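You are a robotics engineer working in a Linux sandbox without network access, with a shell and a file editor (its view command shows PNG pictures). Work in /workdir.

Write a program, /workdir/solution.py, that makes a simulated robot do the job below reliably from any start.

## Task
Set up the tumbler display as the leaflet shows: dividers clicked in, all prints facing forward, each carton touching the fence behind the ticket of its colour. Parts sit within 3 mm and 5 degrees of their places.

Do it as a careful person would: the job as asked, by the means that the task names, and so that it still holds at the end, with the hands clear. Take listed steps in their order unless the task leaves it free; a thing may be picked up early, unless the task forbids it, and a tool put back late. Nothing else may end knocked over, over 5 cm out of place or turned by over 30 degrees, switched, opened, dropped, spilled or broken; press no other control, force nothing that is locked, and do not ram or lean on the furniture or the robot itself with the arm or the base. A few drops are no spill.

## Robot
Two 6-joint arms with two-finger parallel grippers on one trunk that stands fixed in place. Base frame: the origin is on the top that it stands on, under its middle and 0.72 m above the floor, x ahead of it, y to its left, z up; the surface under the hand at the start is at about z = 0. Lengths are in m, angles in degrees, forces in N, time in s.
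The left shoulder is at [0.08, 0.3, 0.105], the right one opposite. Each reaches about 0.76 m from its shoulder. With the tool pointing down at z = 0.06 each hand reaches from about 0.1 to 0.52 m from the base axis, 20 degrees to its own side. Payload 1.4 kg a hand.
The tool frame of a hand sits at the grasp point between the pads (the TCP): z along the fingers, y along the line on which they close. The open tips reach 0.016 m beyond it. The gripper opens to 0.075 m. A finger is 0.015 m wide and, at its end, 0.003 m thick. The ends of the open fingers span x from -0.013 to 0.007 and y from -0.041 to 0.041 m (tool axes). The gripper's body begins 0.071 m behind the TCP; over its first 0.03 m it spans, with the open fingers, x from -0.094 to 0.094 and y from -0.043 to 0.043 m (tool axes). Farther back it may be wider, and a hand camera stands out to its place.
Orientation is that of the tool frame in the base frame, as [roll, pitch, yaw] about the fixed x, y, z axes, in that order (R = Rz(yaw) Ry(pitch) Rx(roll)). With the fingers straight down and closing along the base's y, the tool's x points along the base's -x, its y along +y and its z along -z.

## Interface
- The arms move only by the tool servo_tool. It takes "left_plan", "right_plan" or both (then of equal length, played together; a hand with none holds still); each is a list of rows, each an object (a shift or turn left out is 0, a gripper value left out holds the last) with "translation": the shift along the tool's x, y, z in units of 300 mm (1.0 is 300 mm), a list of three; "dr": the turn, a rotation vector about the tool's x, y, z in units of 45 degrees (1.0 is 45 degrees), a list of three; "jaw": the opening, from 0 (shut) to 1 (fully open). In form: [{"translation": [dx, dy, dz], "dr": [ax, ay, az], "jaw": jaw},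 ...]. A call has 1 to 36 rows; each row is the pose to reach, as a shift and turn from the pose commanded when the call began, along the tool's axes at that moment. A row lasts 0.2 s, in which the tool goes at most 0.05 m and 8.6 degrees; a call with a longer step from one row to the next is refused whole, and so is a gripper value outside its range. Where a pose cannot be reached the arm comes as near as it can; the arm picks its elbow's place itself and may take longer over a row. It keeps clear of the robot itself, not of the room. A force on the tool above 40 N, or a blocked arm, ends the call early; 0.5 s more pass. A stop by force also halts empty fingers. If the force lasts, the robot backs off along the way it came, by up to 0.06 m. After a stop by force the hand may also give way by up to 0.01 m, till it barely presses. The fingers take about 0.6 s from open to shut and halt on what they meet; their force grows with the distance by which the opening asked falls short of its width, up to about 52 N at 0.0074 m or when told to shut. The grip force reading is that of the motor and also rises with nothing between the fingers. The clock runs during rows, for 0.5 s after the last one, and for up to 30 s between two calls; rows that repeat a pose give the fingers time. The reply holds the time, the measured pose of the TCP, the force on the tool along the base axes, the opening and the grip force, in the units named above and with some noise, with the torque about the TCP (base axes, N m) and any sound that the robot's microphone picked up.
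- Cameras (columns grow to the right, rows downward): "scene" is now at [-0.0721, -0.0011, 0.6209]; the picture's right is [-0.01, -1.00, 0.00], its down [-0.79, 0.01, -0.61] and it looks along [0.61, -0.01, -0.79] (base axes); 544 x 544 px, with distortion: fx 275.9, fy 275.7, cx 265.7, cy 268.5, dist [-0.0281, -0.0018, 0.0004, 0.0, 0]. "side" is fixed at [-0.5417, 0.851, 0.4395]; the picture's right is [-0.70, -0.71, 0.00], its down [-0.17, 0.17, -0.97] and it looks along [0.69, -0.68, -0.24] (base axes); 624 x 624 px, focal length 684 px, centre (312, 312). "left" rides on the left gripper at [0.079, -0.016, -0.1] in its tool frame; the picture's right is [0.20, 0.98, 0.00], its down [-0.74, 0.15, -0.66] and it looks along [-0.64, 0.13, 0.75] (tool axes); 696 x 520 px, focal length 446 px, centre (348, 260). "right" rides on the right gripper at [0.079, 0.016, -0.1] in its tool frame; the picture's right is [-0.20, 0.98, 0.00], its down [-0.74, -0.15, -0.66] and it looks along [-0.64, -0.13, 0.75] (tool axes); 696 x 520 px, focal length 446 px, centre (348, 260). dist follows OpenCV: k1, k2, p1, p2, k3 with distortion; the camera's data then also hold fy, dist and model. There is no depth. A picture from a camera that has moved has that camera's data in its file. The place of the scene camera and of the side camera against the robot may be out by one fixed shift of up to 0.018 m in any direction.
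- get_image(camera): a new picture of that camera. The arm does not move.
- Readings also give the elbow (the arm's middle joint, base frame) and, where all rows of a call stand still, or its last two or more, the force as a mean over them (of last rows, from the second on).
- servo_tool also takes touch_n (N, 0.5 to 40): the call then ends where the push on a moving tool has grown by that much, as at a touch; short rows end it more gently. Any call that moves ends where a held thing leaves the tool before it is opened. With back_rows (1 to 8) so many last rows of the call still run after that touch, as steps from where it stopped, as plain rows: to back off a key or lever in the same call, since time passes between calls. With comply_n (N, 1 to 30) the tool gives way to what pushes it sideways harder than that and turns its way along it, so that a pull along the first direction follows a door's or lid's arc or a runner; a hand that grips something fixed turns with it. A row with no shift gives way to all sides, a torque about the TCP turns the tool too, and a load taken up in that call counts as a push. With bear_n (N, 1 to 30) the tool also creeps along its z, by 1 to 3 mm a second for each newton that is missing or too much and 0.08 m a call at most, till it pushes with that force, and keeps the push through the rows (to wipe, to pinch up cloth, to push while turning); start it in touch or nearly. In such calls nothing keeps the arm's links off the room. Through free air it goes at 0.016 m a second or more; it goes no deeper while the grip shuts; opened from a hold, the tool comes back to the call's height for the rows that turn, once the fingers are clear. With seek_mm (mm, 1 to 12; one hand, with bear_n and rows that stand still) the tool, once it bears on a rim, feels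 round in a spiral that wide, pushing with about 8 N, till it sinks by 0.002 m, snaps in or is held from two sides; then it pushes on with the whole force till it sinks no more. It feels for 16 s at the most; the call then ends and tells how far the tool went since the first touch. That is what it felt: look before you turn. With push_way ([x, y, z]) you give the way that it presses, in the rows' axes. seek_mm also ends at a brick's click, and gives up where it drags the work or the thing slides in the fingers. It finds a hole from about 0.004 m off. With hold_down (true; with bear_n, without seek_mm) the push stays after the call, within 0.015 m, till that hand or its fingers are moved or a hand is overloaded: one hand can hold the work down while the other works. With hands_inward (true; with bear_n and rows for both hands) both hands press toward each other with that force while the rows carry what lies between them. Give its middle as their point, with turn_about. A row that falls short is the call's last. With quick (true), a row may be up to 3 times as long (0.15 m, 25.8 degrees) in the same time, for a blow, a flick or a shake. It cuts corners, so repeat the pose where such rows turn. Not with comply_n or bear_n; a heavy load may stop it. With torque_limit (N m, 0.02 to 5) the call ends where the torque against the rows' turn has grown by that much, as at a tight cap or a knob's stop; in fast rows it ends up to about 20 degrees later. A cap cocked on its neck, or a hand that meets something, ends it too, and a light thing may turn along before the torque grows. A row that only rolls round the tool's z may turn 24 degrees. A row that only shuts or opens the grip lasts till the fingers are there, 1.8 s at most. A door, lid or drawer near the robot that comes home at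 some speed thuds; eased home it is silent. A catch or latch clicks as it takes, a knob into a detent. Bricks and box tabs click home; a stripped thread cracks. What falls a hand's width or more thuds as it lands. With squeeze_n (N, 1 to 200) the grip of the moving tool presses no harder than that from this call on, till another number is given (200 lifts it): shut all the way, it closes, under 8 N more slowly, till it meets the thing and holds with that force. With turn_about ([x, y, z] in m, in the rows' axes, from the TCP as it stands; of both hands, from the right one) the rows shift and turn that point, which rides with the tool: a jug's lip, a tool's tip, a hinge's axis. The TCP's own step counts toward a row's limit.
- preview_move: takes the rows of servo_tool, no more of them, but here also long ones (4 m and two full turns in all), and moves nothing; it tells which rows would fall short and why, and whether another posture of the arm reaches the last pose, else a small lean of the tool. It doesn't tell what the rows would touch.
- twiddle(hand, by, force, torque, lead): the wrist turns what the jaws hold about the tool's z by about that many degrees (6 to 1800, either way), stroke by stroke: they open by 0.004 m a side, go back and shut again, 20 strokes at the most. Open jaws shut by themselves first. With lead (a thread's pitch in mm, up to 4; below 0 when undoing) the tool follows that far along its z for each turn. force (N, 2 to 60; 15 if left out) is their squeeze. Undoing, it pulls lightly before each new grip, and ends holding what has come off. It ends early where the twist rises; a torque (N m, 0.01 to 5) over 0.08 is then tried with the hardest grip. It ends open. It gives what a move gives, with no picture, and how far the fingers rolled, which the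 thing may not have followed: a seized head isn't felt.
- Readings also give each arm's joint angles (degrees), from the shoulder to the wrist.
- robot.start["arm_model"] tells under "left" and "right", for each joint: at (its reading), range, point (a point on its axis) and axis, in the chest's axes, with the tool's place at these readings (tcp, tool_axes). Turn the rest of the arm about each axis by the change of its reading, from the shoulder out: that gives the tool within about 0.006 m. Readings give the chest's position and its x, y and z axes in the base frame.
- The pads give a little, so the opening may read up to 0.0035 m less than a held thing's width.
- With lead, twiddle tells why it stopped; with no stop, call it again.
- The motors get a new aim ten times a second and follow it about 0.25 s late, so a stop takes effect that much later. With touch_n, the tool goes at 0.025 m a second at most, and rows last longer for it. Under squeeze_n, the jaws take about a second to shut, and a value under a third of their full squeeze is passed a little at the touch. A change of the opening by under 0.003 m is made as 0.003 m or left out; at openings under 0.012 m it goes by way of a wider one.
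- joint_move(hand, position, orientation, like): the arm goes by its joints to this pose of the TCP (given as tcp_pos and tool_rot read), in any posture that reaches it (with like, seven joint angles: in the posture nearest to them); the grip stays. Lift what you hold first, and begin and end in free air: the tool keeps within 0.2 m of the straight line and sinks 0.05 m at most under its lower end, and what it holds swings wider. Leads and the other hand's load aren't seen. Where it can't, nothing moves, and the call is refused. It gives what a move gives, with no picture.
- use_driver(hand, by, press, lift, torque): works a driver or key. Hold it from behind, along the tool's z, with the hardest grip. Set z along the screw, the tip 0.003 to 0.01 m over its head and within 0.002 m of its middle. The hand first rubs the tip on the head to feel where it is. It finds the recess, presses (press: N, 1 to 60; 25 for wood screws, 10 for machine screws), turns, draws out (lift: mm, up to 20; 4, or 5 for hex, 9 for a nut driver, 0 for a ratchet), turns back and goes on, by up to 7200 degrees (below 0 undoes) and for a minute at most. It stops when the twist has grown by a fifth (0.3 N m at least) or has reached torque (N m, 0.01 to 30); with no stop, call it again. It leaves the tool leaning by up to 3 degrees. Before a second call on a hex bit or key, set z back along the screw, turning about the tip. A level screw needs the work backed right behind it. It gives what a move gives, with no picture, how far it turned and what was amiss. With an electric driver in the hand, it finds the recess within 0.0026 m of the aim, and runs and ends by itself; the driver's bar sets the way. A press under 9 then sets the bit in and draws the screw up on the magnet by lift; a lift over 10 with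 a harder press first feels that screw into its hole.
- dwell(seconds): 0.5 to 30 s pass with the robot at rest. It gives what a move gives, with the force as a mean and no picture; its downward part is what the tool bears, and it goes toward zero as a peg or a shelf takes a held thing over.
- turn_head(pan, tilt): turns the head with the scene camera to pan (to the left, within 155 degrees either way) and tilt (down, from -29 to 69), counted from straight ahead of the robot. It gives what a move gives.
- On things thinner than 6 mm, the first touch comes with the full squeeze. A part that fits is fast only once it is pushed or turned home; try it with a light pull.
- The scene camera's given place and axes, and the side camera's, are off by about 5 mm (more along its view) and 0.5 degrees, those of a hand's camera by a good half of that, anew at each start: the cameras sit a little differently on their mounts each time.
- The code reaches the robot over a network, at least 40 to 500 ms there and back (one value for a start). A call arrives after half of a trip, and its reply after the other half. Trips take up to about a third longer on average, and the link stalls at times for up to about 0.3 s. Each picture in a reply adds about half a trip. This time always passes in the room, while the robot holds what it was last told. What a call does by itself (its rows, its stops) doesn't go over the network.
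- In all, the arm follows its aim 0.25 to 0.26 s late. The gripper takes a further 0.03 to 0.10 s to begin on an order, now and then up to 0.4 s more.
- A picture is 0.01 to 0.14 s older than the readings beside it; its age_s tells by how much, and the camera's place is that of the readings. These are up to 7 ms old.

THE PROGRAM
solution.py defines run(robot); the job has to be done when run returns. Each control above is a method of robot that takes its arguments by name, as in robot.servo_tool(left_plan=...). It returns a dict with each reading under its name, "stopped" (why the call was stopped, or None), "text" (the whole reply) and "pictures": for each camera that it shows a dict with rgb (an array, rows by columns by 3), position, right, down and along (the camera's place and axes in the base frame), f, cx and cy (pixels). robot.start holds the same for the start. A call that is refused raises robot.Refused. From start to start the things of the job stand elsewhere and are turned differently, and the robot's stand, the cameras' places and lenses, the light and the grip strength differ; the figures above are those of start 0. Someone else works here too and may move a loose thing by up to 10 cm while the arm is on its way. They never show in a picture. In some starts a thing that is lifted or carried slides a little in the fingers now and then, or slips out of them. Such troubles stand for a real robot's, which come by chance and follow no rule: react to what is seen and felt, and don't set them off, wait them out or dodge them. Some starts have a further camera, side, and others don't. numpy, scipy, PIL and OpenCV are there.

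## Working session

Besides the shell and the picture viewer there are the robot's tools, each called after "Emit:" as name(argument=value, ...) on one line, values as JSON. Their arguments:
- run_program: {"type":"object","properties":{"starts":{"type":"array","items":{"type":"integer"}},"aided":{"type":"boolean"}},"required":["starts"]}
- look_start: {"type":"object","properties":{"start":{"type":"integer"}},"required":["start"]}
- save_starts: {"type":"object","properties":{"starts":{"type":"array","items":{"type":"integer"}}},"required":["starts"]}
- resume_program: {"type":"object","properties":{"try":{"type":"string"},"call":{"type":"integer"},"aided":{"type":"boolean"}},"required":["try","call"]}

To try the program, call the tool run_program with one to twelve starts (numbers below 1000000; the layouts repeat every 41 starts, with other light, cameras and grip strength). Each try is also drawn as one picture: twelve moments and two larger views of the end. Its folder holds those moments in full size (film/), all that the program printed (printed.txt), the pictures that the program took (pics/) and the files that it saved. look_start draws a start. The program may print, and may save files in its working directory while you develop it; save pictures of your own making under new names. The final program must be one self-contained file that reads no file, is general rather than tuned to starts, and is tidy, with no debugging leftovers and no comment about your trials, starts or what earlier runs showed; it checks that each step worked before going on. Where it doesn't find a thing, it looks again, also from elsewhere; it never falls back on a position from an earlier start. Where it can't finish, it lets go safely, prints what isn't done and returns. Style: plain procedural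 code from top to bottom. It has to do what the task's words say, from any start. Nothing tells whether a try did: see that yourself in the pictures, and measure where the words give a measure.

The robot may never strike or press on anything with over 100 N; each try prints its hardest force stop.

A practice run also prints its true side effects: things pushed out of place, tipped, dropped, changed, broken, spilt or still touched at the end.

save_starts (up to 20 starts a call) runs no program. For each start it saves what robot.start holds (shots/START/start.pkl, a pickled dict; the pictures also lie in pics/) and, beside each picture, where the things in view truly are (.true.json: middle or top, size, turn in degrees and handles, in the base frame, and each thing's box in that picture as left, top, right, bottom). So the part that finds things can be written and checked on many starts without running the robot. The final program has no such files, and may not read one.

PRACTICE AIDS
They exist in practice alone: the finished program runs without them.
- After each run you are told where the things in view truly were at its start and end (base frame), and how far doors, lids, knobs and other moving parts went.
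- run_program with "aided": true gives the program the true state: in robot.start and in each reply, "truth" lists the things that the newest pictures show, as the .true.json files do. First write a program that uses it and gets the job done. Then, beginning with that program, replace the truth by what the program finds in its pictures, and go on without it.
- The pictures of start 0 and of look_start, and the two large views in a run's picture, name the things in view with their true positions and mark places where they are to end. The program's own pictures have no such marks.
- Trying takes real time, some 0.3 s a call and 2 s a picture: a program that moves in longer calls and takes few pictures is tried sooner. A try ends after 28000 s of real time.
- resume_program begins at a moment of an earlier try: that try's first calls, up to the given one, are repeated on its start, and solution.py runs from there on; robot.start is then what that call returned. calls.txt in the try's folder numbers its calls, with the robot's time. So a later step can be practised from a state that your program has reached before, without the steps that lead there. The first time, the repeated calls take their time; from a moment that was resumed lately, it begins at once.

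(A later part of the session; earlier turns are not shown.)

Emit:
run_program(starts=[3017,3018,3019,3020,3021])

```text
start 3017: the program ran to its end; ended at 1922 s after 1389 calls; force stops 0; side effects: none; picture: runs/065_start3017/film.png
truly, at the start (base frame, m): display deck middle [0.267, -0.133, 0.019], turned -36.0 degrees; front fence middle [0.338, 0.15, 0.023], turned -90.0 degrees; header board middle [0.384, 0.15, 0.1], turned -90.0 degrees; little tumbler carton middle [0.388, -0.38, 0.063], turned -99.0 degrees; yellow price ticket middle [0.17, -0.43, 0.024], turned -90.0 degrees; little tumbler carton middle [0.256, -0.558, 0.063], turned 42.0 degrees; pink price ticket middle [0.17, -0.492, 0.024], turned -90.0 degrees; little tumbler carton middle [0.266, -0.404, 0.063], turned 84.0 degrees; blue price ticket middle [0.17, -0.368, 0.024], turned -90.0 degrees; lane divider middle [0.21, 0.18, 0.034], turned -90.0 degrees; lane divider middle [0.21, 0.14, 0.034], turned -90.0 degrees; lane divider middle [0.21, 0.1, 0.034], turned -90.0 degrees; lane divider middle [0.21, 0.06, 0.034], turned -90.0 degrees; leaflet middle [0.551, -0.319, 0.133], turned -86.0 degrees; tumbler shipping case middle [0.6, 0.36, 0.068], turned -87.0 degrees
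truly, at the end (base frame, m): display deck middle [0.323, -0.257, 0.019], turned -90.0 degrees; front fence middle [0.272, -0.256, 0.025], turned 89.0 degrees; header board middle [0.393, -0.257, 0.102], turned -90.0 degrees; little tumbler carton middle [0.302, -0.189, 0.081], turned -91.0 degrees; yellow price ticket middle [0.249, -0.191, 0.026], turned -90.0 degrees; little tumbler carton middle [0.303, -0.256, 0.081], turned -93.0 degrees; pink price ticket middle [0.248, -0.256, 0.026], turned -90.0 degrees; little tumbler carton middle [0.301, -0.32, 0.081], turned -91.0 degrees; blue price ticket middle [0.247, -0.322, 0.026], turned -90.0 degrees; lane divider middle [0.331, -0.29, 0.036], turned -90.0 degrees; lane divider middle [0.331, -0.224, 0.036], turned -90.0 degrees; lane divider middle [0.332, -0.158, 0.036], turned -90.0 degrees; lane divider middle [0.33, -0.356, 0.036], turned -91.0 degrees
Trouble: the deck is not where it was
The display is set up.

start 3018: the program ran to its end; ended at 2297 s after 1484 calls; force stops 0; side effects: none; picture: runs/065_start3018/film.png
truly, at the start (base frame, m): display deck middle [0.243, -0.137, 0.019], turned 96.0 degrees; front fence middle [0.388, 0.15, 0.023], turned -90.0 degrees; header board middle [0.434, 0.15, 0.1], turned -90.0 degrees; little tumbler carton middle [0.355, -0.436, 0.063], turned 69.0 degrees; yellow price ticket middle [0.22, -0.43, 0.024], turned -90.0 degrees; little tumbler carton middle [0.447, -0.487, 0.063], turned 17.0 degrees; pink price ticket middle [0.22, -0.492, 0.024], turned -90.0 degrees; little tumbler carton middle [0.311, -0.343, 0.063], turned 109.0 degrees; blue price ticket middle [0.22, -0.368, 0.024], turned -90.0 degrees; lane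 divider middle [0.26, 0.18, 0.034], turned -90.0 degrees; lane divider middle [0.26, 0.14, 0.034], turned -90.0 degrees; lane divider middle [0.26, 0.1, 0.034], turned -90.0 degrees; lane divider middle [0.26, 0.06, 0.034], turned -90.0 degrees; tumbler shipping case middle [0.65, 0.36, 0.068], turned -87.0 degrees
truly, at the end (base frame, m): display deck middle [0.293, -0.138, 0.019], turned -75.0 degrees; front fence middle [0.242, -0.151, 0.025], turned 105.0 degrees; header board middle [0.361, -0.12, 0.102], turned -75.0 degrees; little tumbler carton middle [0.254, -0.079, 0.081], turned -75.0 degrees; yellow price ticket middle [0.203, -0.094, 0.026], turned -75.0 degrees; little tumbler carton middle [0.271, -0.144, 0.081], turned -75.0 degrees; pink price ticket middle [0.22, -0.158, 0.026], turned -75.0 degrees; little tumbler carton middle [0.288, -0.208, 0.081], turned -77.0 degrees; blue price ticket middle [0.236, -0.221, 0.026], turned -75.0 degrees; lane divider middle [0.326, -0.232, 0.036], turned -75.0 degrees; lane divider middle [0.309, -0.168, 0.036], turned -75.0 degrees; lane divider middle [0.275, -0.04, 0.036], turned -75.0 degrees; lane divider middle [0.292, -0.104, 0.036], turned -75.0 degrees
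The display is set up.

start 3019: the program ran to its end; ended at 1570 s after 1026 calls; force stops 1, the hardest at 40 N; side effects: none; picture: runs/065_start3019/film.png
truly, at the start (base frame, m): display deck middle [0.329, 0.025, 0.019], turned 76.0 degrees; front fence middle [0.438, 0.3, 0.023], turned -90.0 degrees; header board middle [0.484, 0.3, 0.1], turned -90.0 degrees; little tumbler carton middle [0.457, -0.288, 0.063], turned 84.0 degrees; yellow price ticket middle [0.27, -0.28, 0.024], turned -90.0 degrees; little tumbler carton middle [0.401, -0.372, 0.063], turned -178.0 degrees; pink price ticket middle [0.27, -0.342, 0.024], turned -90.0 degrees; little tumbler carton middle [0.442, -0.168, 0.063], turned -102.0 degrees; blue price ticket middle [0.27, -0.218, 0.024], turned -90.0 degrees; lane divider middle [0.31, 0.33, 0.034], turned -90.0 degrees; lane divider middle [0.31, 0.29, 0.034], turned -90.0 degrees; lane divider middle [0.31, 0.25, 0.034], turned -90.0 degrees; lane divider middle [0.31, 0.21, 0.034], turned -90.0 degrees; leaflet middle [0.649, -0.033, 0.133], turned -92.0 degrees
truly, at the end (base frame, m): display deck middle [0.337, 0.007, 0.019], turned -139.0 degrees; front fence middle [0.303, 0.046, 0.025], turned -139.0 degrees; header board middle [0.386, -0.049, 0.102], turned -139.0 degrees; little tumbler carton middle [0.373, 0.068, 0.081], turned -139.0 degrees; yellow price ticket middle [0.337, 0.107, 0.026], turned -139.0 degrees; little tumbler carton middle [0.322, 0.023, 0.081], turned -139.0 degrees; pink price ticket middle [0.287, 0.064, 0.026], turned -139.0 degrees; little tumbler carton middle [0.272, -0.021, 0.081], turned -139.0 degrees; blue price ticket middle [0.238, 0.021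, 0.026], turned -139.0 degrees; lane divider middle [0.268, -0.064, 0.036], turned -138.0 degrees; lane divider middle [0.317, -0.021, 0.036], turned -138.0 degrees; lane divider middle [0.367, 0.023, 0.036], turned -138.0 degrees; lane divider middle [0.417, 0.066, 0.036], turned -138.0 degrees
The display is set up.

start 3020: the program ran to its end; ended at 2469 s after 1639 calls; force stops 1, the hardest at 40 N; side effects: none; picture: runs/065_start3020/film.png
truly, at the start (base frame, m): display deck middle [0.331, 0.001, 0.019], turned 97.0 degrees; front fence middle [0.438, 0.3, 0.023], turned -90.0 degrees; header board middle [0.484, 0.3, 0.1], turned -90.0 degrees; little tumbler carton middle [0.381, -0.279, 0.063], turned 78.0 degrees; yellow price ticket middle [0.27, -0.28, 0.024], turned -90.0 degrees; little tumbler carton middle [0.36, -0.407, 0.063], turned -52.0 degrees; pink price ticket middle [0.27, -0.342, 0.024], turned -90.0 degrees; little tumbler carton middle [0.375, -0.202, 0.063], turned 89.0 degrees; blue price ticket middle [0.27, -0.218, 0.024], turned -90.0 degrees; lane divider middle [0.31, 0.33, 0.034], turned -90.0 degrees; lane divider middle [0.31, 0.29, 0.034], turned -90.0 degrees; lane divider middle [0.31, 0.25, 0.034], turned -90.0 degrees; lane divider middle [0.31, 0.21, 0.034], turned -90.0 degrees; leaflet middle [0.622, -0.066, 0.133], turned -95.0 degrees; tumbler shipping case middle [0.7, 0.51, 0.068], turned -87.0 degrees
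truly, at the end (base frame, m): display deck middle [0.312, 0.022, 0.019], turned -141.0 degrees; front fence middle [0.279, 0.062, 0.025], turned -141.0 degrees; header board middle [0.359, -0.035, 0.102], turned -141.0 degrees; little tumbler carton middle [0.348, 0.08, 0.081], turned -141.0 degrees; yellow price ticket middle [0.316, 0.122, 0.026], turned -141.0 degrees; little tumbler carton middle [0.298, 0.039, 0.081], turned -141.0 degrees; pink price ticket middle [0.264, 0.08, 0.026], turned -141.0 degrees; little tumbler carton middle [0.245, -0.003, 0.081], turned -141.0 degrees; blue price ticket middle [0.213, 0.039, 0.026], turned -141.0 degrees; lane divider middle [0.24, -0.047, 0.036], turned -141.0 degrees; lane divider middle [0.291, -0.005, 0.036], turned -140.0 degrees; lane divider middle [0.342, 0.037, 0.036], turned -140.0 degrees; lane divider middle [0.393, 0.079, 0.036], turned -140.0 degrees
Trouble: the fence slipped out of the fingers
The display is set up.

start 3021: the program ran to its end; ended at 2225 s after 1521 calls; force stops 0; side effects: none; picture: runs/065_start3021/film.png
truly, at the start (base frame, m): display deck middle [0.327, 0.016, 0.019], turned -160.0 degrees; front fence middle [0.438, 0.3, 0.023], turned -90.0 degrees; header board middle [0.484, 0.3, 0.1], turned -90.0 degrees; little tumbler carton middle [0.477, -0.213, 0.063], turned 94.0 degrees; yellow price ticket middle [0.27, -0.28, 0.024], turned -90.0 degrees; little tumbler carton middle [0.479, -0.344, 0.063], turned -28.0 degrees; pink price ticket middle [0.27, -0.342, 0.024], turned -90.0 degrees; little tumbler carton middle [0.389, -0.195, 0.063], turned 92.0 degrees; blue price ticket middle [0.27, -0.218, 0.024], turned -90.0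 degrees; lane divider middle [0.31, 0.33, 0.034], turned -90.0 degrees; lane divider middle [0.31, 0.29, 0.034], turned -90.0 degrees; lane divider middle [0.31, 0.25, 0.034], turned -90.0 degrees; lane divider middle [0.31, 0.21, 0.034], turned -90.0 degrees; leaflet middle [0.668, -0.014, 0.133], turned -77.0 degrees
truly, at the end (base frame, m): display deck middle [0.342, 0.024, 0.019], turned -130.0 degrees; front fence middle [0.302, 0.058, 0.025], turned 50.0 degrees; header board middle [0.398, -0.023, 0.102], turned -130.0 degrees; little tumbler carton middle [0.37, 0.087, 0.081], turned -130.0 degrees; yellow price ticket middle [0.327, 0.123, 0.026], turned -130.0 degrees; little tumbler carton middle [0.324, 0.038, 0.081], turned -130.0 degrees; pink price ticket middle [0.285, 0.073, 0.026], turned -130.0 degrees; little tumbler carton middle [0.281, -0.013, 0.081], turned -130.0 degrees; blue price ticket middle [0.241, 0.023, 0.026], turned -130.0 degrees; lane divider middle [0.284, -0.056, 0.036], turned -130.0 degrees; lane divider middle [0.327, -0.006, 0.036], turned -130.0 degrees; lane divider middle [0.412, 0.094, 0.036], turned -130.0 degrees; lane divider middle [0.369, 0.044, 0.036], turned -130.0 degrees
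The display is set up.
```

```bash
cd /workdir; cat dev/chk.py | head -40; python3 dev/chk.py <<'E'
3017; D 323 -257 19 -90; f 272 -256 25 89; h 393 -257 102 -90; c 302 -189 81 -91; y 249 -191 26 -90; c 303 -256 81 -93; p 248 -256 26 -90; c 301 -320 81 -91; b 247 -322 26 -90; d 331 -290 36 -90; d 331 -224 36 -90; d 332 -158 36 -90; d 330 -356 36 -91
3018; D 293 -138 19 -75; f 242 -151 25 105; h 361 -120 102 -75; c 254 -79 81 -75; y 203 -94 26 -75; c 271 -144 81 -75; p 220 -158 26 -75; c 288 -208 81 -77; b 236 -221 26 -75; d 326 -232 36 -75; d 309 -168 36 -75; d 275 -40 36 -75; d 292 -104 36 -75
3019; D 337 7 19 -139; f 303 46 25 -139; h 386 -49 102 -139; c 373 68 81 -139; y 337 107 26 -139; c 322 23 81 -139; p 287 64 26 -139; c 272 -21 81 -139; b 238 21 26 -139; d 268 -64 36 -138; d 317 -21 36 -138; d 367 23 36 -138; d 417 66 36 -138
3020; D 312 22 19 -141; f 279 62 25 -141; h 359 -35 102 -141; c 348 80 81 -141; y 316 122 26 -141; c 298 39 81 -141; p 264 80 26 -141; c 245 -3 81 -141; b 213 39 26 -141; d 240 -47 36 -141; d 291 -5 36 -140; d 342 37 36 -140; d 393 79 36 -140
3021; D 342 24 19 -130; f 302 58 25 50; h 398 -23 102 -130; c 370 87 81 -130; y 327 123 26 -130; c 324 38 81 -130; p 285 73 26 -130; c 281 -13 81 -130; b 241 23 26 -130; d 284 -56 36 -130; d 327 -6 36 -130; d 412 94 36 -130; d 369 44 36 -130
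E
python3 dev/front.py 065_start3017:323,-257,-90 065_start3018:293,-138,-75 065_start3019:337,7,-139 065_start3020:312,22,-141 065_start3021:342,24,-130
```

```text
# stdin: one line a start: "label; kind x y z yaw; ..." (mm), the deck first
import sys,numpy as np
for line in sys.stdin:
    if not line.strip(): continue
    label,*items=[x.split() for x in line.strip().split(';')]
    _,*d=items[0]; X,Y,_,W=map(float,d); P=[(k,np.array(list(map(float,v)))) for k,*v in items[1:]]
    def errs(w):
        c,s=np.cos(np.radians(w)),np.sin(np.radians(w)); out=[]
        for k,(x,y,z,yaw) in P:
            x,y=c*(x-X)+s*(y-Y),-s*(x-X)+c*(y-Y)
            near=lambda xs:min(xs,key=lambda a:abs(a-x))
            G={'h':(0,72,102),'f':(0,-52,25),'d':(near((-99,-33,33,99)),8,36),'c':(near((-66,0,66)),-22.5,81),'y':(-66,-75,26),'p':(0,-75,26),'b':(66,-75,26)}[k]
            per=180 if k in 'fd' else 360
            out.append((x-G[0],y-G[1],z-G[2],(yaw-W+per/2)%per-per/2))
        return np.array(out)
    ds=[i for i,(k,_) in enumerate(P) if k in 'dytpb']
    w=min(W+np.linspace(-.5,.5,11),key=lambda w:(errs(w)[ds,:2]**2).sum()); E=errs(w)
    print(label[0],len(P),'parts; worst %.1f mm %.0f deg |'%(np.linalg.norm(E[:,:3],axis=1).max(),np.abs(E[:,3]).max()),' '.join('%s(%.1f,%.1f,%.0f)'%(k,*e[:3]) for (k,_),e in zip(P,E) if np.linalg.norm(e[:3])>1.4))
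3017 12 parts; worst 3.0 mm 3 deg | h(-0.6,-2.0,0) c(-1.8,0.9,0) c(-0.8,2.5,0) c(-2.8,1.1,0)
3018 12 parts; worst 1.7 mm 2 deg | h(0.1,-1.7,0) b(-0.4,-1.4,0)
3019 12 parts; worst 2.4 mm 1 deg | h(-0.1,2.4,0) c(1.4,0.9,0)
3020 12 parts; worst 1.9 mm 1 deg | h(-0.3,1.9,0) c(1.4,0.4,0) c(1.7,-0.6,0)
3021 12 parts; worst 3.0 mm 0 deg | c(-0.1,3.0,0) c(1.7,0.0,0)
```

View /workdir/pics/a.png

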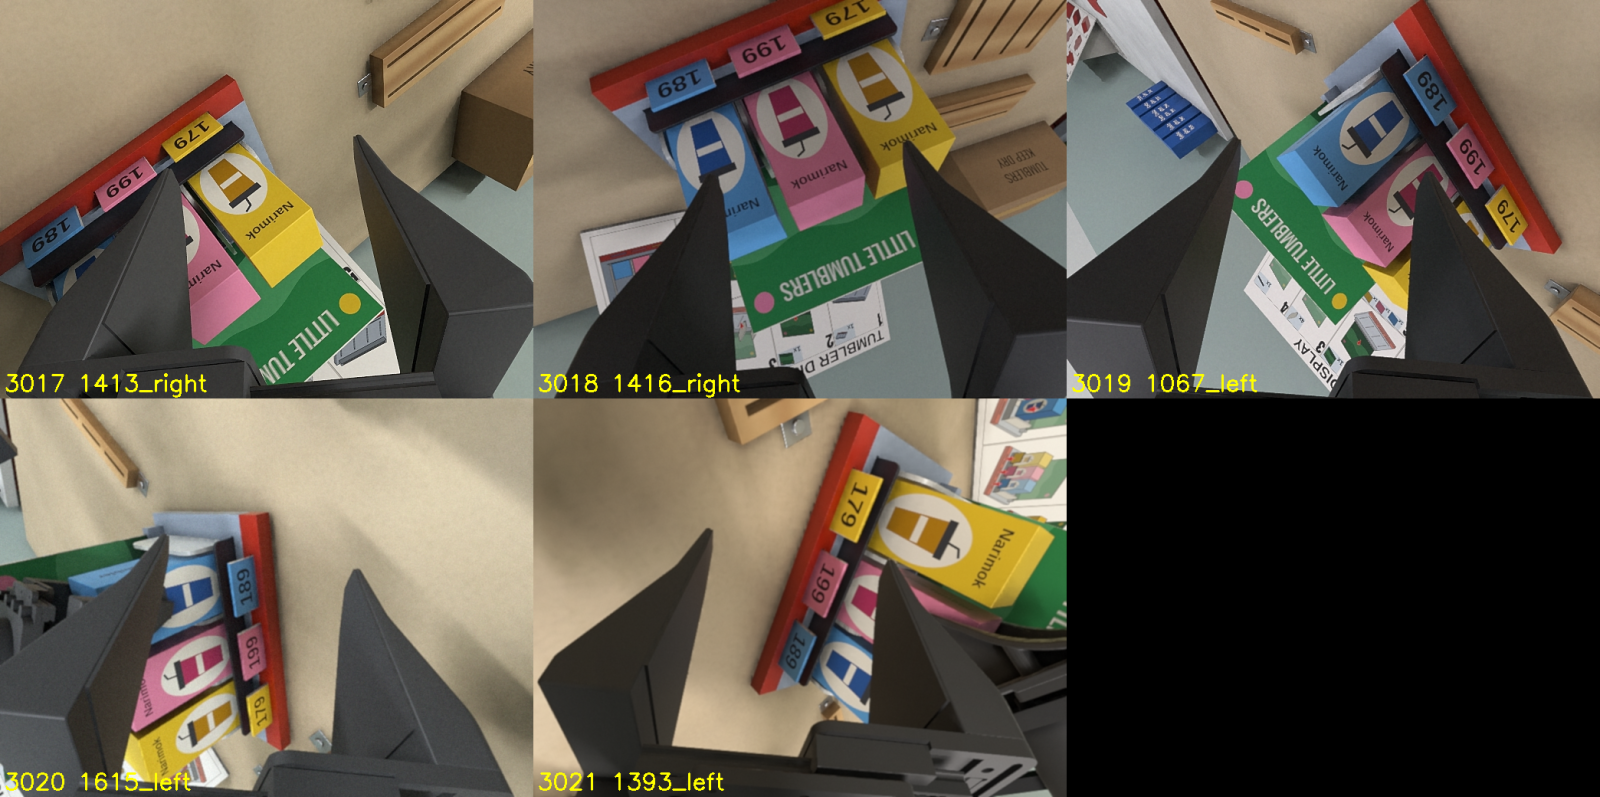

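View /workdir/runs/065_start3021/film.png

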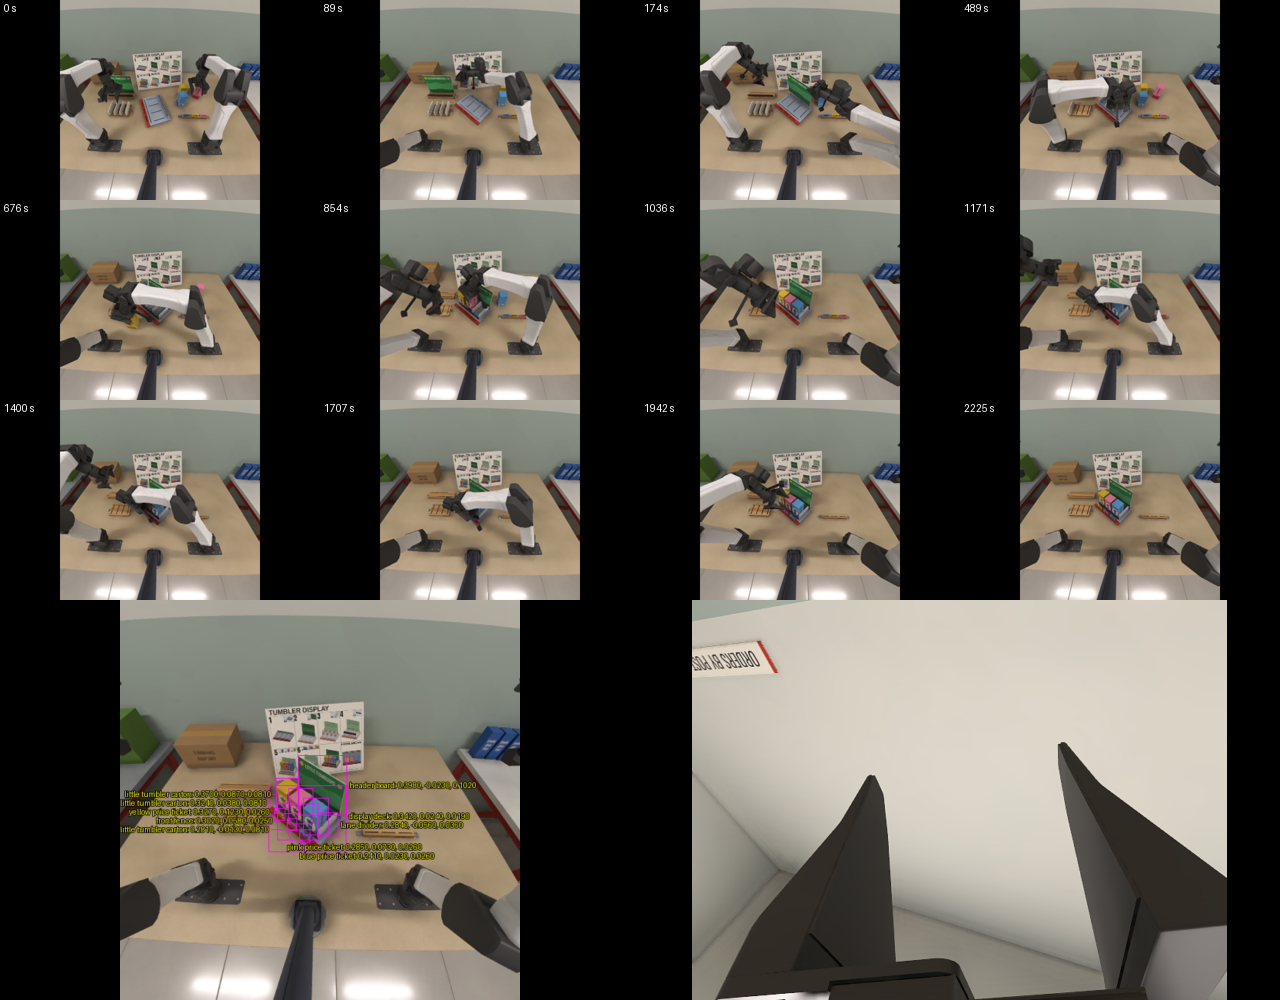

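```bash
cd /workdir; ls runs/065_start3021/pics | grep png | tail -40; cat dev/pv.py; tail -30 runs/065_start3021/calls.txt | cut -c1-150
```

```text
843_right.png
846_right.png
850_right.png
853_right.png
856_right.png
859_right.png
862_right.png
864_right.png
869_left.png
870_scene.png
873_right.png
875_right.png
877_right.png
881_right.png
883_right.png
886_left.png
887_right.png
889_left.png
890_right.png
933_right.png
936_right.png
939_right.png
942_right.png
945_right.png
948_right.png
951_right.png
954_right.png
957_right.png
960_right.png
963_right.png
966_right.png
969_right.png
972_right.png
975_right.png
978_right.png
981_right.png
984_right.png
992_right.png
995_right.png
998_right.png
import sys,cv2,numpy as np,glob
# usage: pv.py RUN cols n[:x0,y0,x1,y1] ...  (pictures of an unaided run)
R,c=sys.argv[1],int(sys.argv[2]); ims=[]
for a in sys.argv[3:]:
    p=a.split(':'); n=glob.glob(f'/workdir/runs/{R}/pics/{int(p[0]):03d}_*.png')[0]; i=cv2.imread(n)
    if len(p)>1: x0,y0,x1,y1=map(int,p[1].split(',')); i=i[y0:y1,x0:x1]
    s=min(520/i.shape[0],696/i.shape[1]); i=cv2.resize(i,None,fx=s,fy=s,interpolation=cv2.INTER_CUBIC)
    o=np.zeros((520,696,3),'u1'); o[:i.shape[0],:i.shape[1]]=i[:520,:696]
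    cv2.putText(o,n.split('/')[-1][:-4],(5,510),0,1.2,(0,255,255),2); ims.append(o)
while len(ims)%c: ims.append(ims[0]*0)
im=np.vstack([np.hstack(ims[i:i+c]) for i in range(0,len(ims),c)])
if im.shape[1]>1600: im=cv2.resize(im,None,fx=1600/im.shape[1],fy=1600/im.shape[1],interpolation=cv2.INTER_AREA)
cv2.imwrite('/workdir/pics/a.png',im)
1492 2150.0 s get_image
1493 2152.2 s servo_tool
1494 2152.4 s get_image
1495 2155.6 s servo_tool
1496 2155.8 s get_image
1497 2161.3 s servo_tool
1498 2166.1 s servo_tool
1499 2166.3 s get_image
1500 2168.8 s servo_tool
1501 2169.0 s get_image
1502 2176.8 s servo_tool
1503 2177.0 s get_image
1504 2180.8 s servo_tool
1505 2181.0 s get_image
1506 2189.9 s servo_tool
1507 2190.8 s servo_tool
1508 2191.0 s get_image
1509 2197.3 s servo_tool
1510 2197.5 s get_image
1511 2203.6 s servo_tool
1512 2203.8 s get_image
1513 2206.4 s servo_tool
1514 2206.6 s get_image
1515 2209.9 s servo_tool
1516 2210.1 s get_image
1517 2216.4 s servo_tool
1518 2216.6 s get_image
1519 2220.6 s servo_tool
1520 2220.8 s get_image
1521 2224.8 s servo_tool
```

```bash
cd /workdir; ls runs/065_start3021/pics | grep png | sort -n | tail -45 | tr '\n' ' '; python3 dev/pv.py 065_start3021 3 $(ls runs/065_start3021/pics | grep png | sort -n | tail -6 | cut -d_ -f1)
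```

```text
1372_right.png 1393_left.png 1394_right.png 1399_left.png 1400_scene.png 1404_right.png 1406_right.png 1408_right.png 1412_right.png 1414_left.png 1415_right.png 1438_left.png 1439_right.png 1462_left.png 1463_right.png 1481_left.png 1482_right.png 1505_left.png 1506_right.png 1512_right.png 1513_scene.png 1516_left.png 1518_left.png 1520_left.png 1522_left.png 1525_right.png 1528_right.png 1530_right.png 1532_right.png 1535_right.png 1543_right.png 1545_right.png 1547_right.png 1549_right.png 1552_left.png 1554_left.png 1556_left.png 1558_left.png 1562_left.png 1564_left.png 1566_left.png 1568_left.png 1570_left.png 1572_left.png 1574_left.png 
```

View /workdir/pics/a.png

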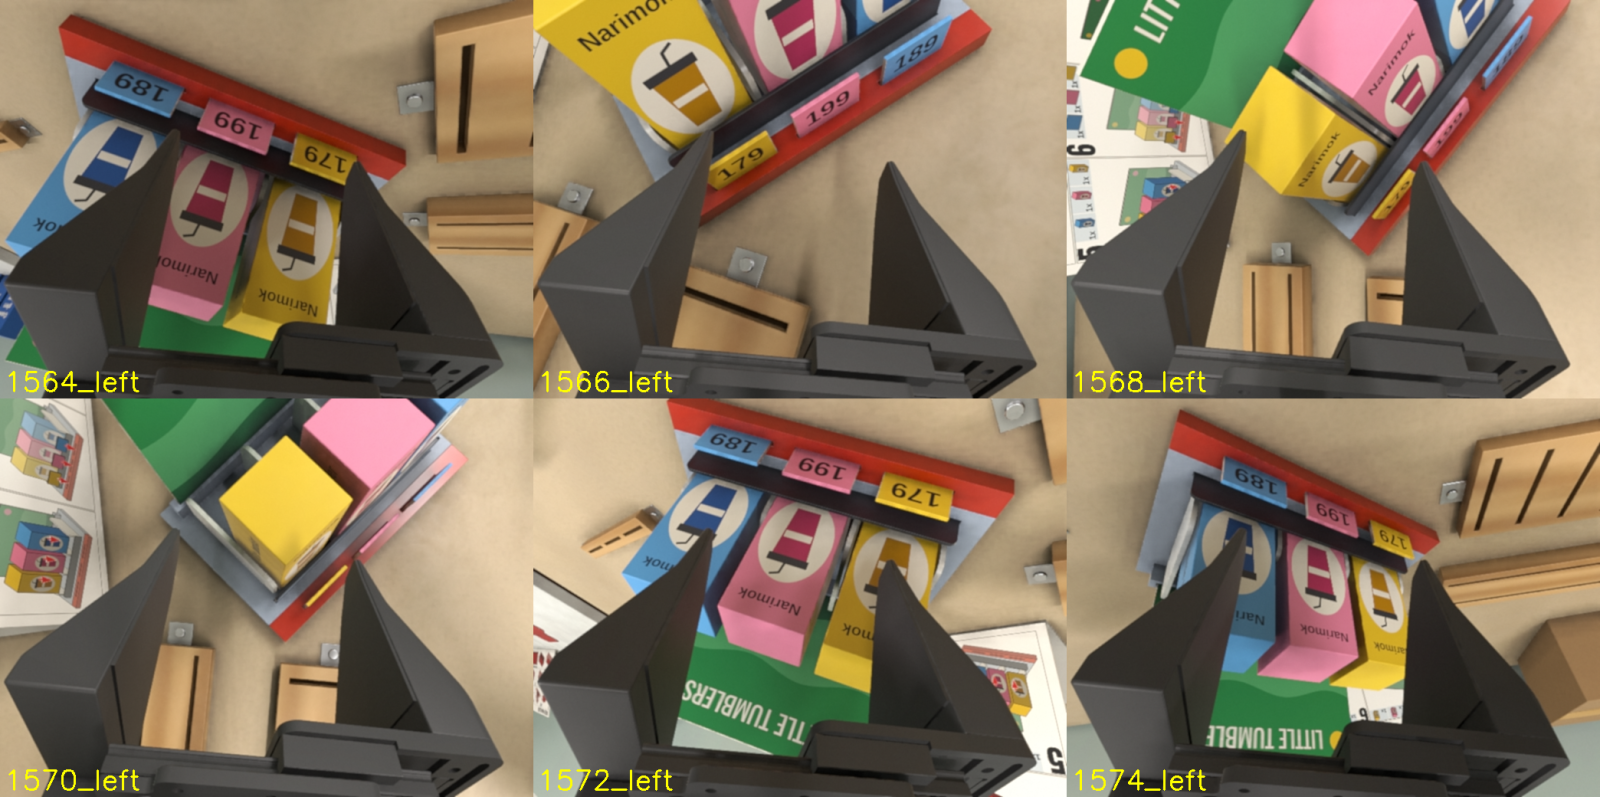

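```bash
cd /workdir; python3 dev/pv.py 065_start3021 2 1570:300,110,500,280 1568:300,130,500,300 1516 1518
```

```text
(no output)
```

View /workdir/pics/a.png

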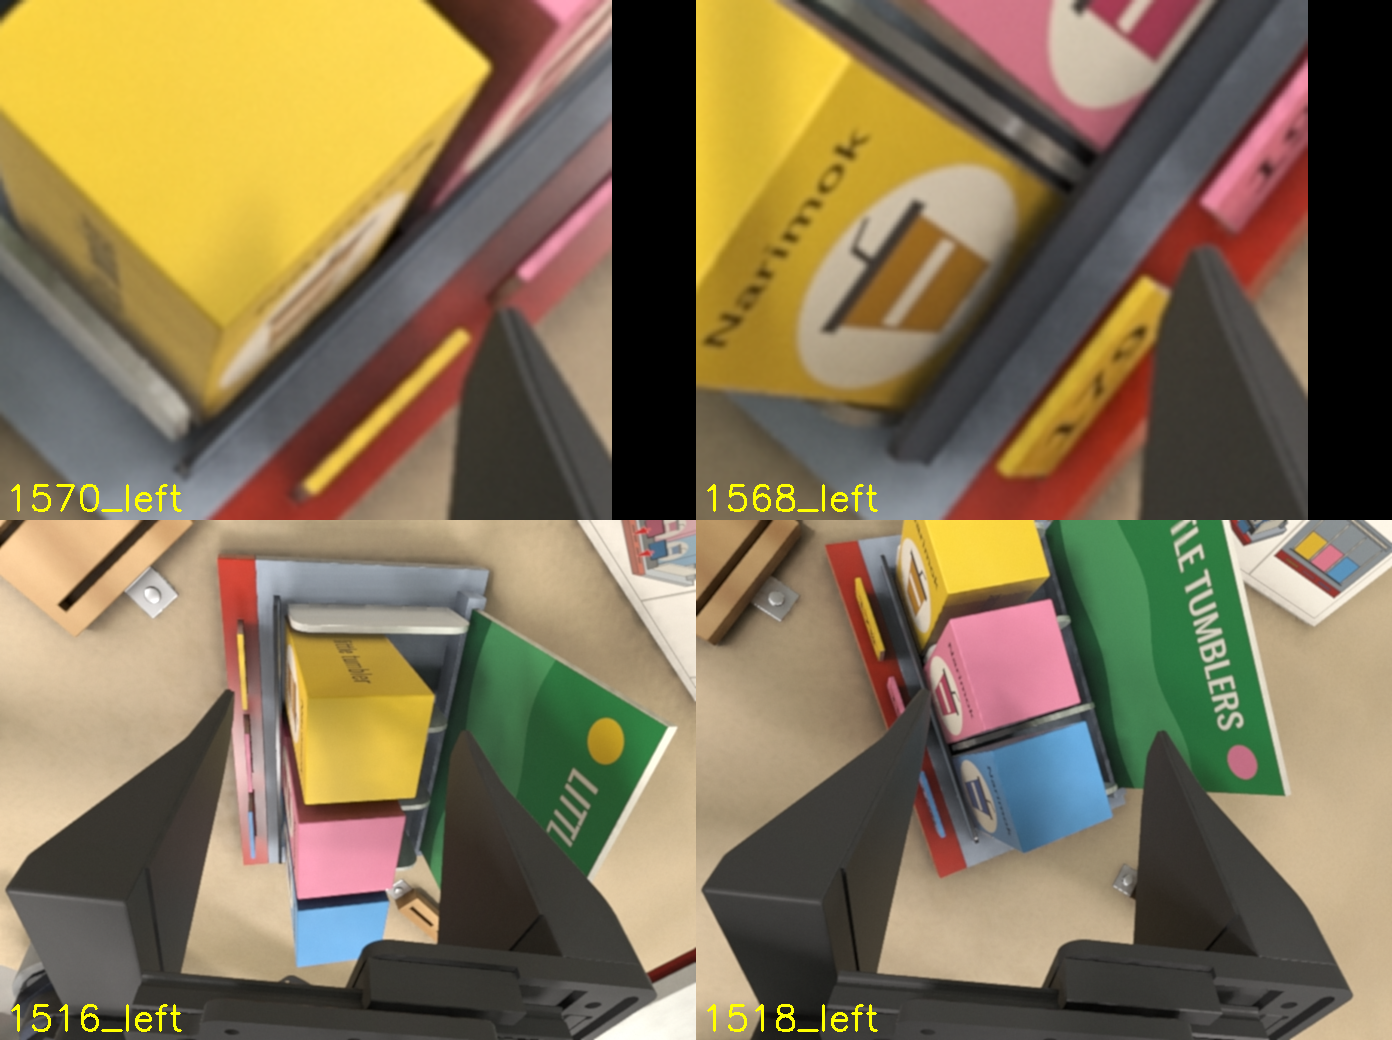

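```bash
cd /workdir; cat src/c_vision.py src/d_belief.py
```

```text
# ---------------------------------------------------------------- fitting shapes to pictures

WAYS = 8
FINGER_PARTS = [[(5, 0, 16), (6.3, 3, 16), (-7, 0, 16), (-7, 3, 16), (6.3, 7.5, -11), (6.3, 0, -11), (-29, 0, -11)],
                [(6.3, 7.5, -11), (6.3, 0, -11), (-29, 0, -11), (6.5, 29, -62), (6.5, 0, -62), (-70, 0, -62)]]


def make_view(picture):
    """Prepares a picture: straightened, with the distance to the nearest edge of each direction
    and with the depth up to which each pixel has a free view."""
    rgb = np.ascontiguousarray(picture['rgb'], np.uint8)
    K = np.array([[picture['f'], 0, picture['cx']], [0, picture.get('fy', picture['f']), picture['cy']], [0, 0, 1]])
    clear = np.zeros(rgb.shape[:2], np.uint8)
    clear[4:-4, 4:-4] = 1
    if picture.get('dist') is not None:
        rgb, clear = (cv2.undistort(a, K, np.array(picture['dist'], float)) for a in (rgb, clear))
    smooth = cv2.GaussianBlur(rgb.astype(np.float32), (0, 0), 0.8)
    tone = np.sqrt(smooth + 12) * 0.2
    gx, gy = cv2.Sobel(tone, -1, 1, 0) / 4, cv2.Sobel(tone, -1, 0, 1) / 4
    best = (gx * gx + gy * gy).argmax(2)[..., None]
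    gx, gy = (np.take_along_axis(g, best, 2)[..., 0] for g in (gx, gy))
    weak = max(0.03, 3.5 * np.median(np.hypot(gx, gy)))
    edge = cv2.Canny((gx * 4000).astype(np.int16), (gy * 4000).astype(np.int16), weak * 4000, weak * 6500,
                     L2gradient=True) > 0
    way = np.arctan2(gy, gx) * WAYS / np.pi
    far = [cv2.distanceTransform((~(edge & (np.abs((way - k + WAYS / 2) % WAYS - WAYS / 2) < 0.85))).astype(np.uint8),
                                 cv2.DIST_L2, 3) for k in range(WAYS)]
    T = pose(np.c_[picture['right'], picture['down'], picture['along']], picture['position'])
    return {'rgb': smooth, 'tone': tone, 'far': np.stack(far), 'weak': weak, 'K': K, 'T': T,
            'free': clear * np.float32(9)}


def project(view, points):
    """Pixels of points that are given in the camera's frame."""
    return points[..., :2] / np.maximum(points[..., 2:], 0.005) * np.diag(view['K'])[:2] + view['K'][:2, 2]


def pixel(image, uv):
    """The image's values at these pixels; the border stands for what lies outside."""
    u = np.clip(np.rint(uv[..., 0]), 0, image.shape[1] - 1).astype(int)
    v = np.clip(np.rint(uv[..., 1]), 0, image.shape[0] - 1).astype(int)
    return image[v, u]


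def mask_fingers(view, mount, width):
    mask = np.zeros(view['free'].shape, np.uint8)
    for part in FINGER_PARTS:
        for side in (-1, 1):
            corners = (np.array(part) * MM + (0, width / 2, 0)) * (1, side, 1)
            cv2.fillConvexPoly(mask, cv2.convexHull(project(view, carry(inv(mount), corners)).astype(np.int32)), 1)
    mask[455:] = 1
    view['free'][cv2.dilate(mask, np.ones((9, 9))) > 0] = 0


def mask_balls(view, centres, radii):
    """Marks what lies behind these balls (in the camera's frame) as hidden."""
    depth = np.full_like(view['free'], 9)
    for k in np.argsort(-centres[:, 2]):
        if centres[k, 2] > 0.5 * norm(centres[k]):
            size = view['K'][0, 0] * (radii[k] + 0.004) * norm(centres[k]) / centres[k, 2] ** 2
            cv2.circle(depth, project(view, centres[k]).astype(int).tolist(), int(size) + 1, centres[k, 2], -1)
    view['free'] = np.minimum(view['free'], depth)


def hidden(points, eye, boxes):
    """Which of the points the boxes hide from the eye."""
    out = np.zeros(len(points), bool)
    for to_box, half in boxes:
        p = carry(to_box, points)
        ray = carry(to_box, eye[None]) - p + 1e-12
        a, b = (0.0001 - half - p) / ray, (half - 0.0001 - p) / ray
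        enter, leave = np.minimum(a, b).max(1), np.maximum(a, b).min(1)
        out |= (enter < leave) & (leave > 0) & (enter < 1)
    return out


def small_moves(v):
    """Poses for many shifts v[:, :3] and rotation vectors v[:, 3:]."""
    T = shift(*v[:, :3].T)
    T[:, :3, :3] = Rotation.from_rotvec(v[:, 3:]).as_matrix()
    return T


def in_sight(view, model, T, boxes):
    """The model's points that the camera can see with the thing at T, in its frame: which, where, and normals."""
    points = carry(T, model['points'])
    uv = project(view, points)
    along = project(view, points + model['ways'] @ T[:3, :3].T * MM) - uv
    normals = along[:, ::-1] * (1, -1) / (norm(along, axis=1)[:, None] + 1e-9)
    seen = (points[:, 2] > 0.02) & (points[:, 2] < pixel(view['free'], uv))
    seen &= norm(along, axis=1) * points[:, 2] > 0.135 * MM * view['K'][0, 0]
    seen[seen] = ~hidden(model['points'][seen], inv(T)[:3, 3], boxes)
    return np.flatnonzero(seen), uv[seen], normals[seen]


def edge_offsets(view, uv, normals, dark, reach):
    """How far along its normal each point lies from an edge in the picture, and whether there is one."""
    steps = np.arange(-reach - 1.5, reach + 1.6, 0.5)
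    at = (uv[:, None] + steps[:, None] * normals[:, None]).astype(np.float32)
    side = (normals[:, None, ::-1] * (1.2, -1.2)).astype(np.float32)
    line = sum(cv2.remap(view['tone'], at + k * side, None, cv2.INTER_LINEAR, borderMode=cv2.BORDER_REPLICATE)
               for k in (-1, 0, 1)) / 3
    change = line[:, 4:] - line[:, :-4]
    strength = np.where(dark[:, None], -change.mean(2), np.sqrt((change ** 2).mean(2)))
    steps, mid = steps[3:-3], strength[:, 1:-1]
    peak = (mid >= strength[:, :-2]) & (mid > strength[:, 2:]) & (mid > 0.6 * view['weak'])
    k = (peak * np.sqrt(np.abs(mid)) * np.exp(-(steps / reach) ** 2)).argmax(1)
    rows = np.arange(len(k))
    a, b, c = strength[rows, k], strength[rows, k + 1], strength[rows, k + 2]
    return steps[k] + np.clip(0.25 * (a - c) / (a - 2 * b + c - 1e-9), -0.5, 0.5), peak[rows, k]


def refine(view, model, T, spread, z, boxes):
    """Draws the model onto the edges near it. The pose is T moved by spread @ z, with z of unit variance."""
    info, share, count = np.eye(len(z)), 0.0, 0
    for reach in (5, 3.5, 2.5, 2):
        now = T @ nudge(spread @ z)
        k, uv, normals = in_sight(view, model, now, boxes)
        if len(k) < 8:
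            return z, info, 0.0, 0
        offsets, found = edge_offsets(view, uv, normals, model['dark'][k], reach)
        tries = T @ small_moves((z + 0.001 * np.eye(len(z))) @ spread.T)
        J = ((project(view, carry(tries, model['points'][k])) - uv) * normals).sum(2).T / 0.001
        step = np.zeros(len(z))
        for _ in range(4):
            miss = offsets - J @ step
            weight = found / (1 + (miss * 4 / reach) ** 2) / (1 + len(k) / 150)
            info = np.eye(len(z)) + J.T @ (J * weight[:, None])
            step = np.linalg.solve(info, J.T @ (weight * offsets) - z)
        z = z + step
        share, count = np.mean(found * np.exp(-(offsets - J @ step) ** 2 / 2)), len(k)
    return z, info, share, count


def fit(view, model, T, spread, boxes):
    """Finds a thing near the pose T in the camera's frame; the columns of spread are its likely errors.
    The boxes, in the thing's frame, may hide it. Gives z, its information, the share of the
    edge points that were found and their number."""
    n = spread.shape[1]
    k, uv, normals = in_sight(view, model, T, boxes)
    if len(k) < 8:
        return np.zeros(n), np.eye(n), 0.0, 0
    some = RANDOM.permutation(len(k))[:160]
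    points = model['points'][k[some]].astype(np.float32)
    ways = np.rint(np.arctan2(normals[some, 1], normals[some, 0]) * WAYS / np.pi).astype(int) % WAYS
    J = (project(view, carry(T @ small_moves(0.01 * spread.T), points)) - uv[some]).reshape(n, -1) / 0.01
    sizes, axes = np.linalg.eigh(J @ J.T / len(some))
    sizes = np.sqrt(np.maximum(sizes, 1e-9))
    axes, sizes = axes[:, sizes > 0.5], sizes[sizes > 0.5]
    rows, columns = view['free'].shape
    caution = 0.003 + 0.35 / len(k)
    far = np.where(view['free'] > carry(T, points)[:, 2].mean(), view['far'], -1).reshape(-1, columns)
    Z, blur = np.zeros((1, len(sizes))), max(sizes.max(initial=0), 2.0)
    scatter, many = np.full(len(sizes), 1.3), 3000 if blur > 8 else 600
    while blur > 2:
        blur = max(min(blur * 0.5, 16), 2)
        Z = np.vstack([Z, Z[RANDOM.integers(len(Z), size=many)] + RANDOM.normal(size=(many, len(sizes))) * scatter])
        at = project(view, carry((T @ small_moves(Z @ (spread @ axes).T)).astype(np.float32), points))
        at[..., 1] = np.clip(at[..., 1], 0, rows - 1) + ways * rows
        distance = pixel(far, at)
        score = np.where(distance < 0, 0.3, np.maximum(0, 1 - distance / (2 * blur))).mean(1) - caution * (Z * Z).sum(1)
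        order = np.argsort(-score)[:300]
        kept = []
        for i in order:
            if len(kept) < 12 and all(norm((Z[i] - Z[j]) * sizes) > blur for j in kept):
                kept.append(i)
        Z, scatter, many = Z[kept], np.minimum(0.55 * blur / sizes, 0.7), 1200
    fits = [refine(view, model, T, spread, axes @ z, boxes) for z in Z[:4]]
    return max(fits, key=lambda f: f[2] * min(1, f[3] / len(k)) ** 0.5 - caution * f[0] @ f[0])


def finger_shape(hand, width):
    """The edges of the two fingers that stand out against the room in the hand's camera, in the tool's frame."""
    edges = []
    for side in (-1, 1):
        lines = [((6.1, 3.4, 12.5), (6.3, 7, -8)), ((6.3, 8.9, -14.5), (6.5, 19, -39))]
        if side * SIDE[hand] * 0.01625 < width / 2 - 0.004:
            lines += [((2.8, 0, 16.1), (-4.9, 0, 16)), ((-9.7, 0.1, 12.5), (-38.9, 1.1, -23.2))]
        for k, line in enumerate(lines):
            line = (np.array(line) + (0, width / 2 / MM, 0)) * (1, side, 1)
            edges.append(line[::side if k > 1 else -side])
    return shape([], [], 1.5, edges)

# ---------------------------------------------------------------- what is known of the room
# A Kalman filter holds the errors of the arms and the poses of the cameras and the things.
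# Each thing rides on another ('on'): on the table (None), a rack, the deck or a hand.

THINGS = {}
ARMS = {}
WORLD = {'robot': None, 'errors': np.zeros((0, 0)), 'unknown': [], 'hints': [], 'stuck': []}
JOINT_ERRORS = np.array([0.8, 0.7, 1.2, 1.6, 1.4, 2.6]) * DEG
JOINT_DRIFT = np.array([0.2, 0.2, 0.25, 0.35, 0.35, 0.35]) * DEG
# Usual doubts, in mm along and degrees about the three axes.
TOOL_DRIFT = (3.5, 3.5, 3.5, 0, 0, 0)
IN_HAND = (1.0, 0.3, 1.0, 0.3, 1.0, 0.3)
SLID = (8, 0.3, 10, 0.5, 7, 0.5)
SWUNG = (12, 0.3, 12, 0.5, 25, 0.5)
ON_TABLE = (2, 2, 0, 0, 0, 1.5)
IN_SLOT = (0.5, 0.5, 0.5, 2.5, 0.5, 0.3)
# Mass (kg) and its middle for the links, by the frame that they ride in; how far each joint bends for a N m.
MASSES = {1: (1.5, (0, 0, 0.13)), 2: (1.0, (-0.02, 0, 0.13)), 3: (0.45, (-0.04, 0, 0.04)), 5: (0.9, (0, 0, 0.05))}
FLEX = np.array([0.05, 0.06, 0.2, 0.3, 0.5, 0.5]) * DEG


def new_slot():
    WORLD['errors'] = np.pad(WORLD['errors'], (0, 6))
    return slice(len(WORLD['errors']) - 6, len(WORLD['errors']))


def doubt(name, sizes):
    """Adds to the uncertainty of a thing: mm along and degrees about its own axes; on the table, the base frame's."""
    thing = THINGS[name]
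    A = np.kron(np.eye(2), thing['at'][:3, :3].T) if thing['on'] is None else np.eye(6)
    WORLD['errors'][thing['slot'], thing['slot']] += A @ np.diag((np.array(sizes) * np.repeat([MM, DEG], 3)) ** 2) @ A.T


def set_thing(name, on, at, sizes, **more):
    """Puts a thing at a pose on another, with this uncertainty."""
    if name not in THINGS:
        THINGS[name] = {'slot': new_slot(), 'shape': None, 'kind': None}
    THINGS[name].update(on=on, at=at, **more)
    WORLD['errors'][THINGS[name]['slot']] = WORLD['errors'][:, THINGS[name]['slot']] = 0
    doubt(name, sizes)


def displace(name, v, sizes):
    """Allows for a thing having been moved by about v, along and about its own axes."""
    THINGS[name]['at'] = THINGS[name]['at'] @ nudge(v)
    doubt(name, sizes)


def sag(hand, q):
    """How far the joints bend, unseen by their motors, under the arm's weight."""
    frames, J = joint_frames(hand, q), jacobian(hand, q)
    torque = np.zeros(np.shape(q))
    for k, (mass, middle) in MASSES.items():
        lever = carry(frames[k], np.array([middle])) - frames[6][..., None, :3, 3]
        rise = J[..., 2, :] + J[..., 3, :] * lever[..., 1] - J[..., 4, :] * lever[..., 0]
        torque -= 9.81 * mass * rise * (np.arange(6) <= k)
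    return FLEX * torque


def true_angles(hand):
    return ARMS[hand]['q'] + ARMS[hand]['bias'] + sag(hand, ARMS[hand]['q'])


def motor_angles(hand, q):
    return q - ARMS[hand]['bias'] - sag(hand, q)


def pose_of(name):
    if name is None:
        return np.eye(4)
    if name in HANDS:
        return fk(name, true_angles(name))
    return pose_of(THINGS[name]['on']) @ THINGS[name]['at']


def outward(T):
    """Turns small shifts and turns in the frame T into those of the outer frame."""
    R = T[:3, :3]
    return np.block([[R, np.cross(T[:3, 3], R.T).T], [np.zeros((3, 3)), R]])


def errors_of(name):
    """How each error in the filter shifts and turns a thing, in the base frame."""
    if name is None:
        return np.zeros((6, len(WORLD['errors'])))
    if name in HANDS:
        A = errors_of(name + ' base')
        A[:, ARMS[name]['slot']] = outward(shift(*pose_of(name)[:3, 3])) @ jacobian(name, true_angles(name))
        return A
    A = errors_of(THINGS[name]['on'])
    A[:, THINGS[name]['slot']] = outward(pose_of(name))
    return A


def boxes_of(names):
    return [box(pose_of(name), *part) for name in names if THINGS[name]['shape']
            for part in THINGS[name]['shape']['blocks']]


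def riders_of(name):
    return [part for part, thing in THINGS.items() if thing['on'] == name and thing['kind']]


def slid(name, sizes):
    """Allows for a held part having moved between the pads, by mm and degrees along the tool's axes."""
    A, slot = outward(inv(THINGS[name]['at'])), THINGS[name]['slot']
    WORLD['errors'][slot, slot] += A @ np.diag((np.array(sizes) * np.repeat([MM, DEG], 3)) ** 2) @ A.T


def locate(view, name, widely=True):
    """Looks for a thing in a view, near where it should be, and learns from it. Tells whether it is there.
    A held part counts as having slid if it fits clearly better that way."""
    camera, here = view['camera'], pose_of(name)
    T = inv(pose_of(camera)) @ here
    A = outward(inv(here)) @ (errors_of(name) - errors_of(camera))
    boxes = [(to_box @ here, half) for to_box, half in boxes_of(THINGS)]
    model = joined([(THINGS[name]['shape'], np.eye(4))]
                   + [(THINGS[part]['shape'], THINGS[part]['at']) for part in riders_of(name) if name != 'deck'])
    fits = []
    for sliding in (False, True):
        P = WORLD['errors'].copy()
        spread = np.linalg.cholesky(A @ P @ A.T + np.diag(np.repeat([0.05 * MM, 0.03 * DEG], 3) ** 2))
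        if widely:
            z, info, share, seen = fit(view, model, T, spread, boxes)
        else:
            z, info, share, seen = refine(view, model, T, spread, np.zeros(6), boxes)
        score = share - (0.003 + 0.35 / (seen + 8)) * z @ z - sliding * (0.04 + 7 / (seen + 1))
        fits.append((score, P, spread, z, info, share, seen))
        if sliding or THINGS[name]['on'] not in HANDS or not THINGS[name]['kind'] or fits[0][0] > 0.88:
            break
        slid(name, SLID)
    _, P, spread, z, info, share, seen = max(fits, key=lambda f: f[0])
    found = (share - 0.45) * seen ** 0.5 >= 1.6 and seen >= 18 and z @ z < 40
    WORLD['errors'] = fits[0][1]
    DEV.located(view, name + '~' * (P is not fits[0][1]), model, T, T @ nudge(spread @ z), boxes, share, seen, z, found)  #D
    if found:
        gain = P @ A.T @ inv(spread).T
        for _ in range(2):
            left = twist(inv(T) @ (T @ nudge(spread @ z))) - twist(inv(T) @ inv(pose_of(camera)) @ pose_of(name))
            change = gain @ np.linalg.solve(spread, left)
            for thing in THINGS.values():
                thing['at'] = thing['at'] @ nudge(change[thing['slot']])
            for hand, arm in ARMS.items():
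                arm['bias'], BASE[hand] = arm['bias'] + change[arm['slot']], pose_of(hand + ' base')[:3, 3]
        WORLD['errors'] = P - gain @ (np.eye(6) - inv(info)) @ gain.T
    return found


def take_view(eye):
    """A picture from the scene camera or from a hand's. An arm's errors drift as it moves."""
    view = make_view(WORLD['robot'].get_image(camera=eye)['pictures'][eye])
    view['camera'], view['bare'] = eye + ' camera', view['free'].copy()
    if eye in HANDS:
        ARMS[eye]['q'] = read_angles(eye, view['T'] @ inv(camera_mount(eye)), ARMS[eye]['q'])
        mask_fingers(view, THINGS[view['camera']]['at'], ARMS[eye]['width'])
    else:
        THINGS['head']['at'] = view['T']
    for hand, arm in ARMS.items():
        moved = norm(arm['q'] - arm['seen']) / DEG
        share = 0.15 * (moved > 0.2) + min(1, moved / 30)
        WORLD['errors'][arm['slot'], arm['slot']] += np.diag(JOINT_DRIFT ** 2) * share
        doubt(hand + ' base', np.multiply(TOOL_DRIFT, min(1, moved / 30) * share ** 0.5))
        arm['seen'] = arm['q']
        if hand != eye:
            centres, radii = arm_balls(hand, true_angles(hand), hand_balls(hand, arm['width']))
            mask_balls(view, carry(inv(pose_of(view['camera'])), centres), radii)
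    return view
```

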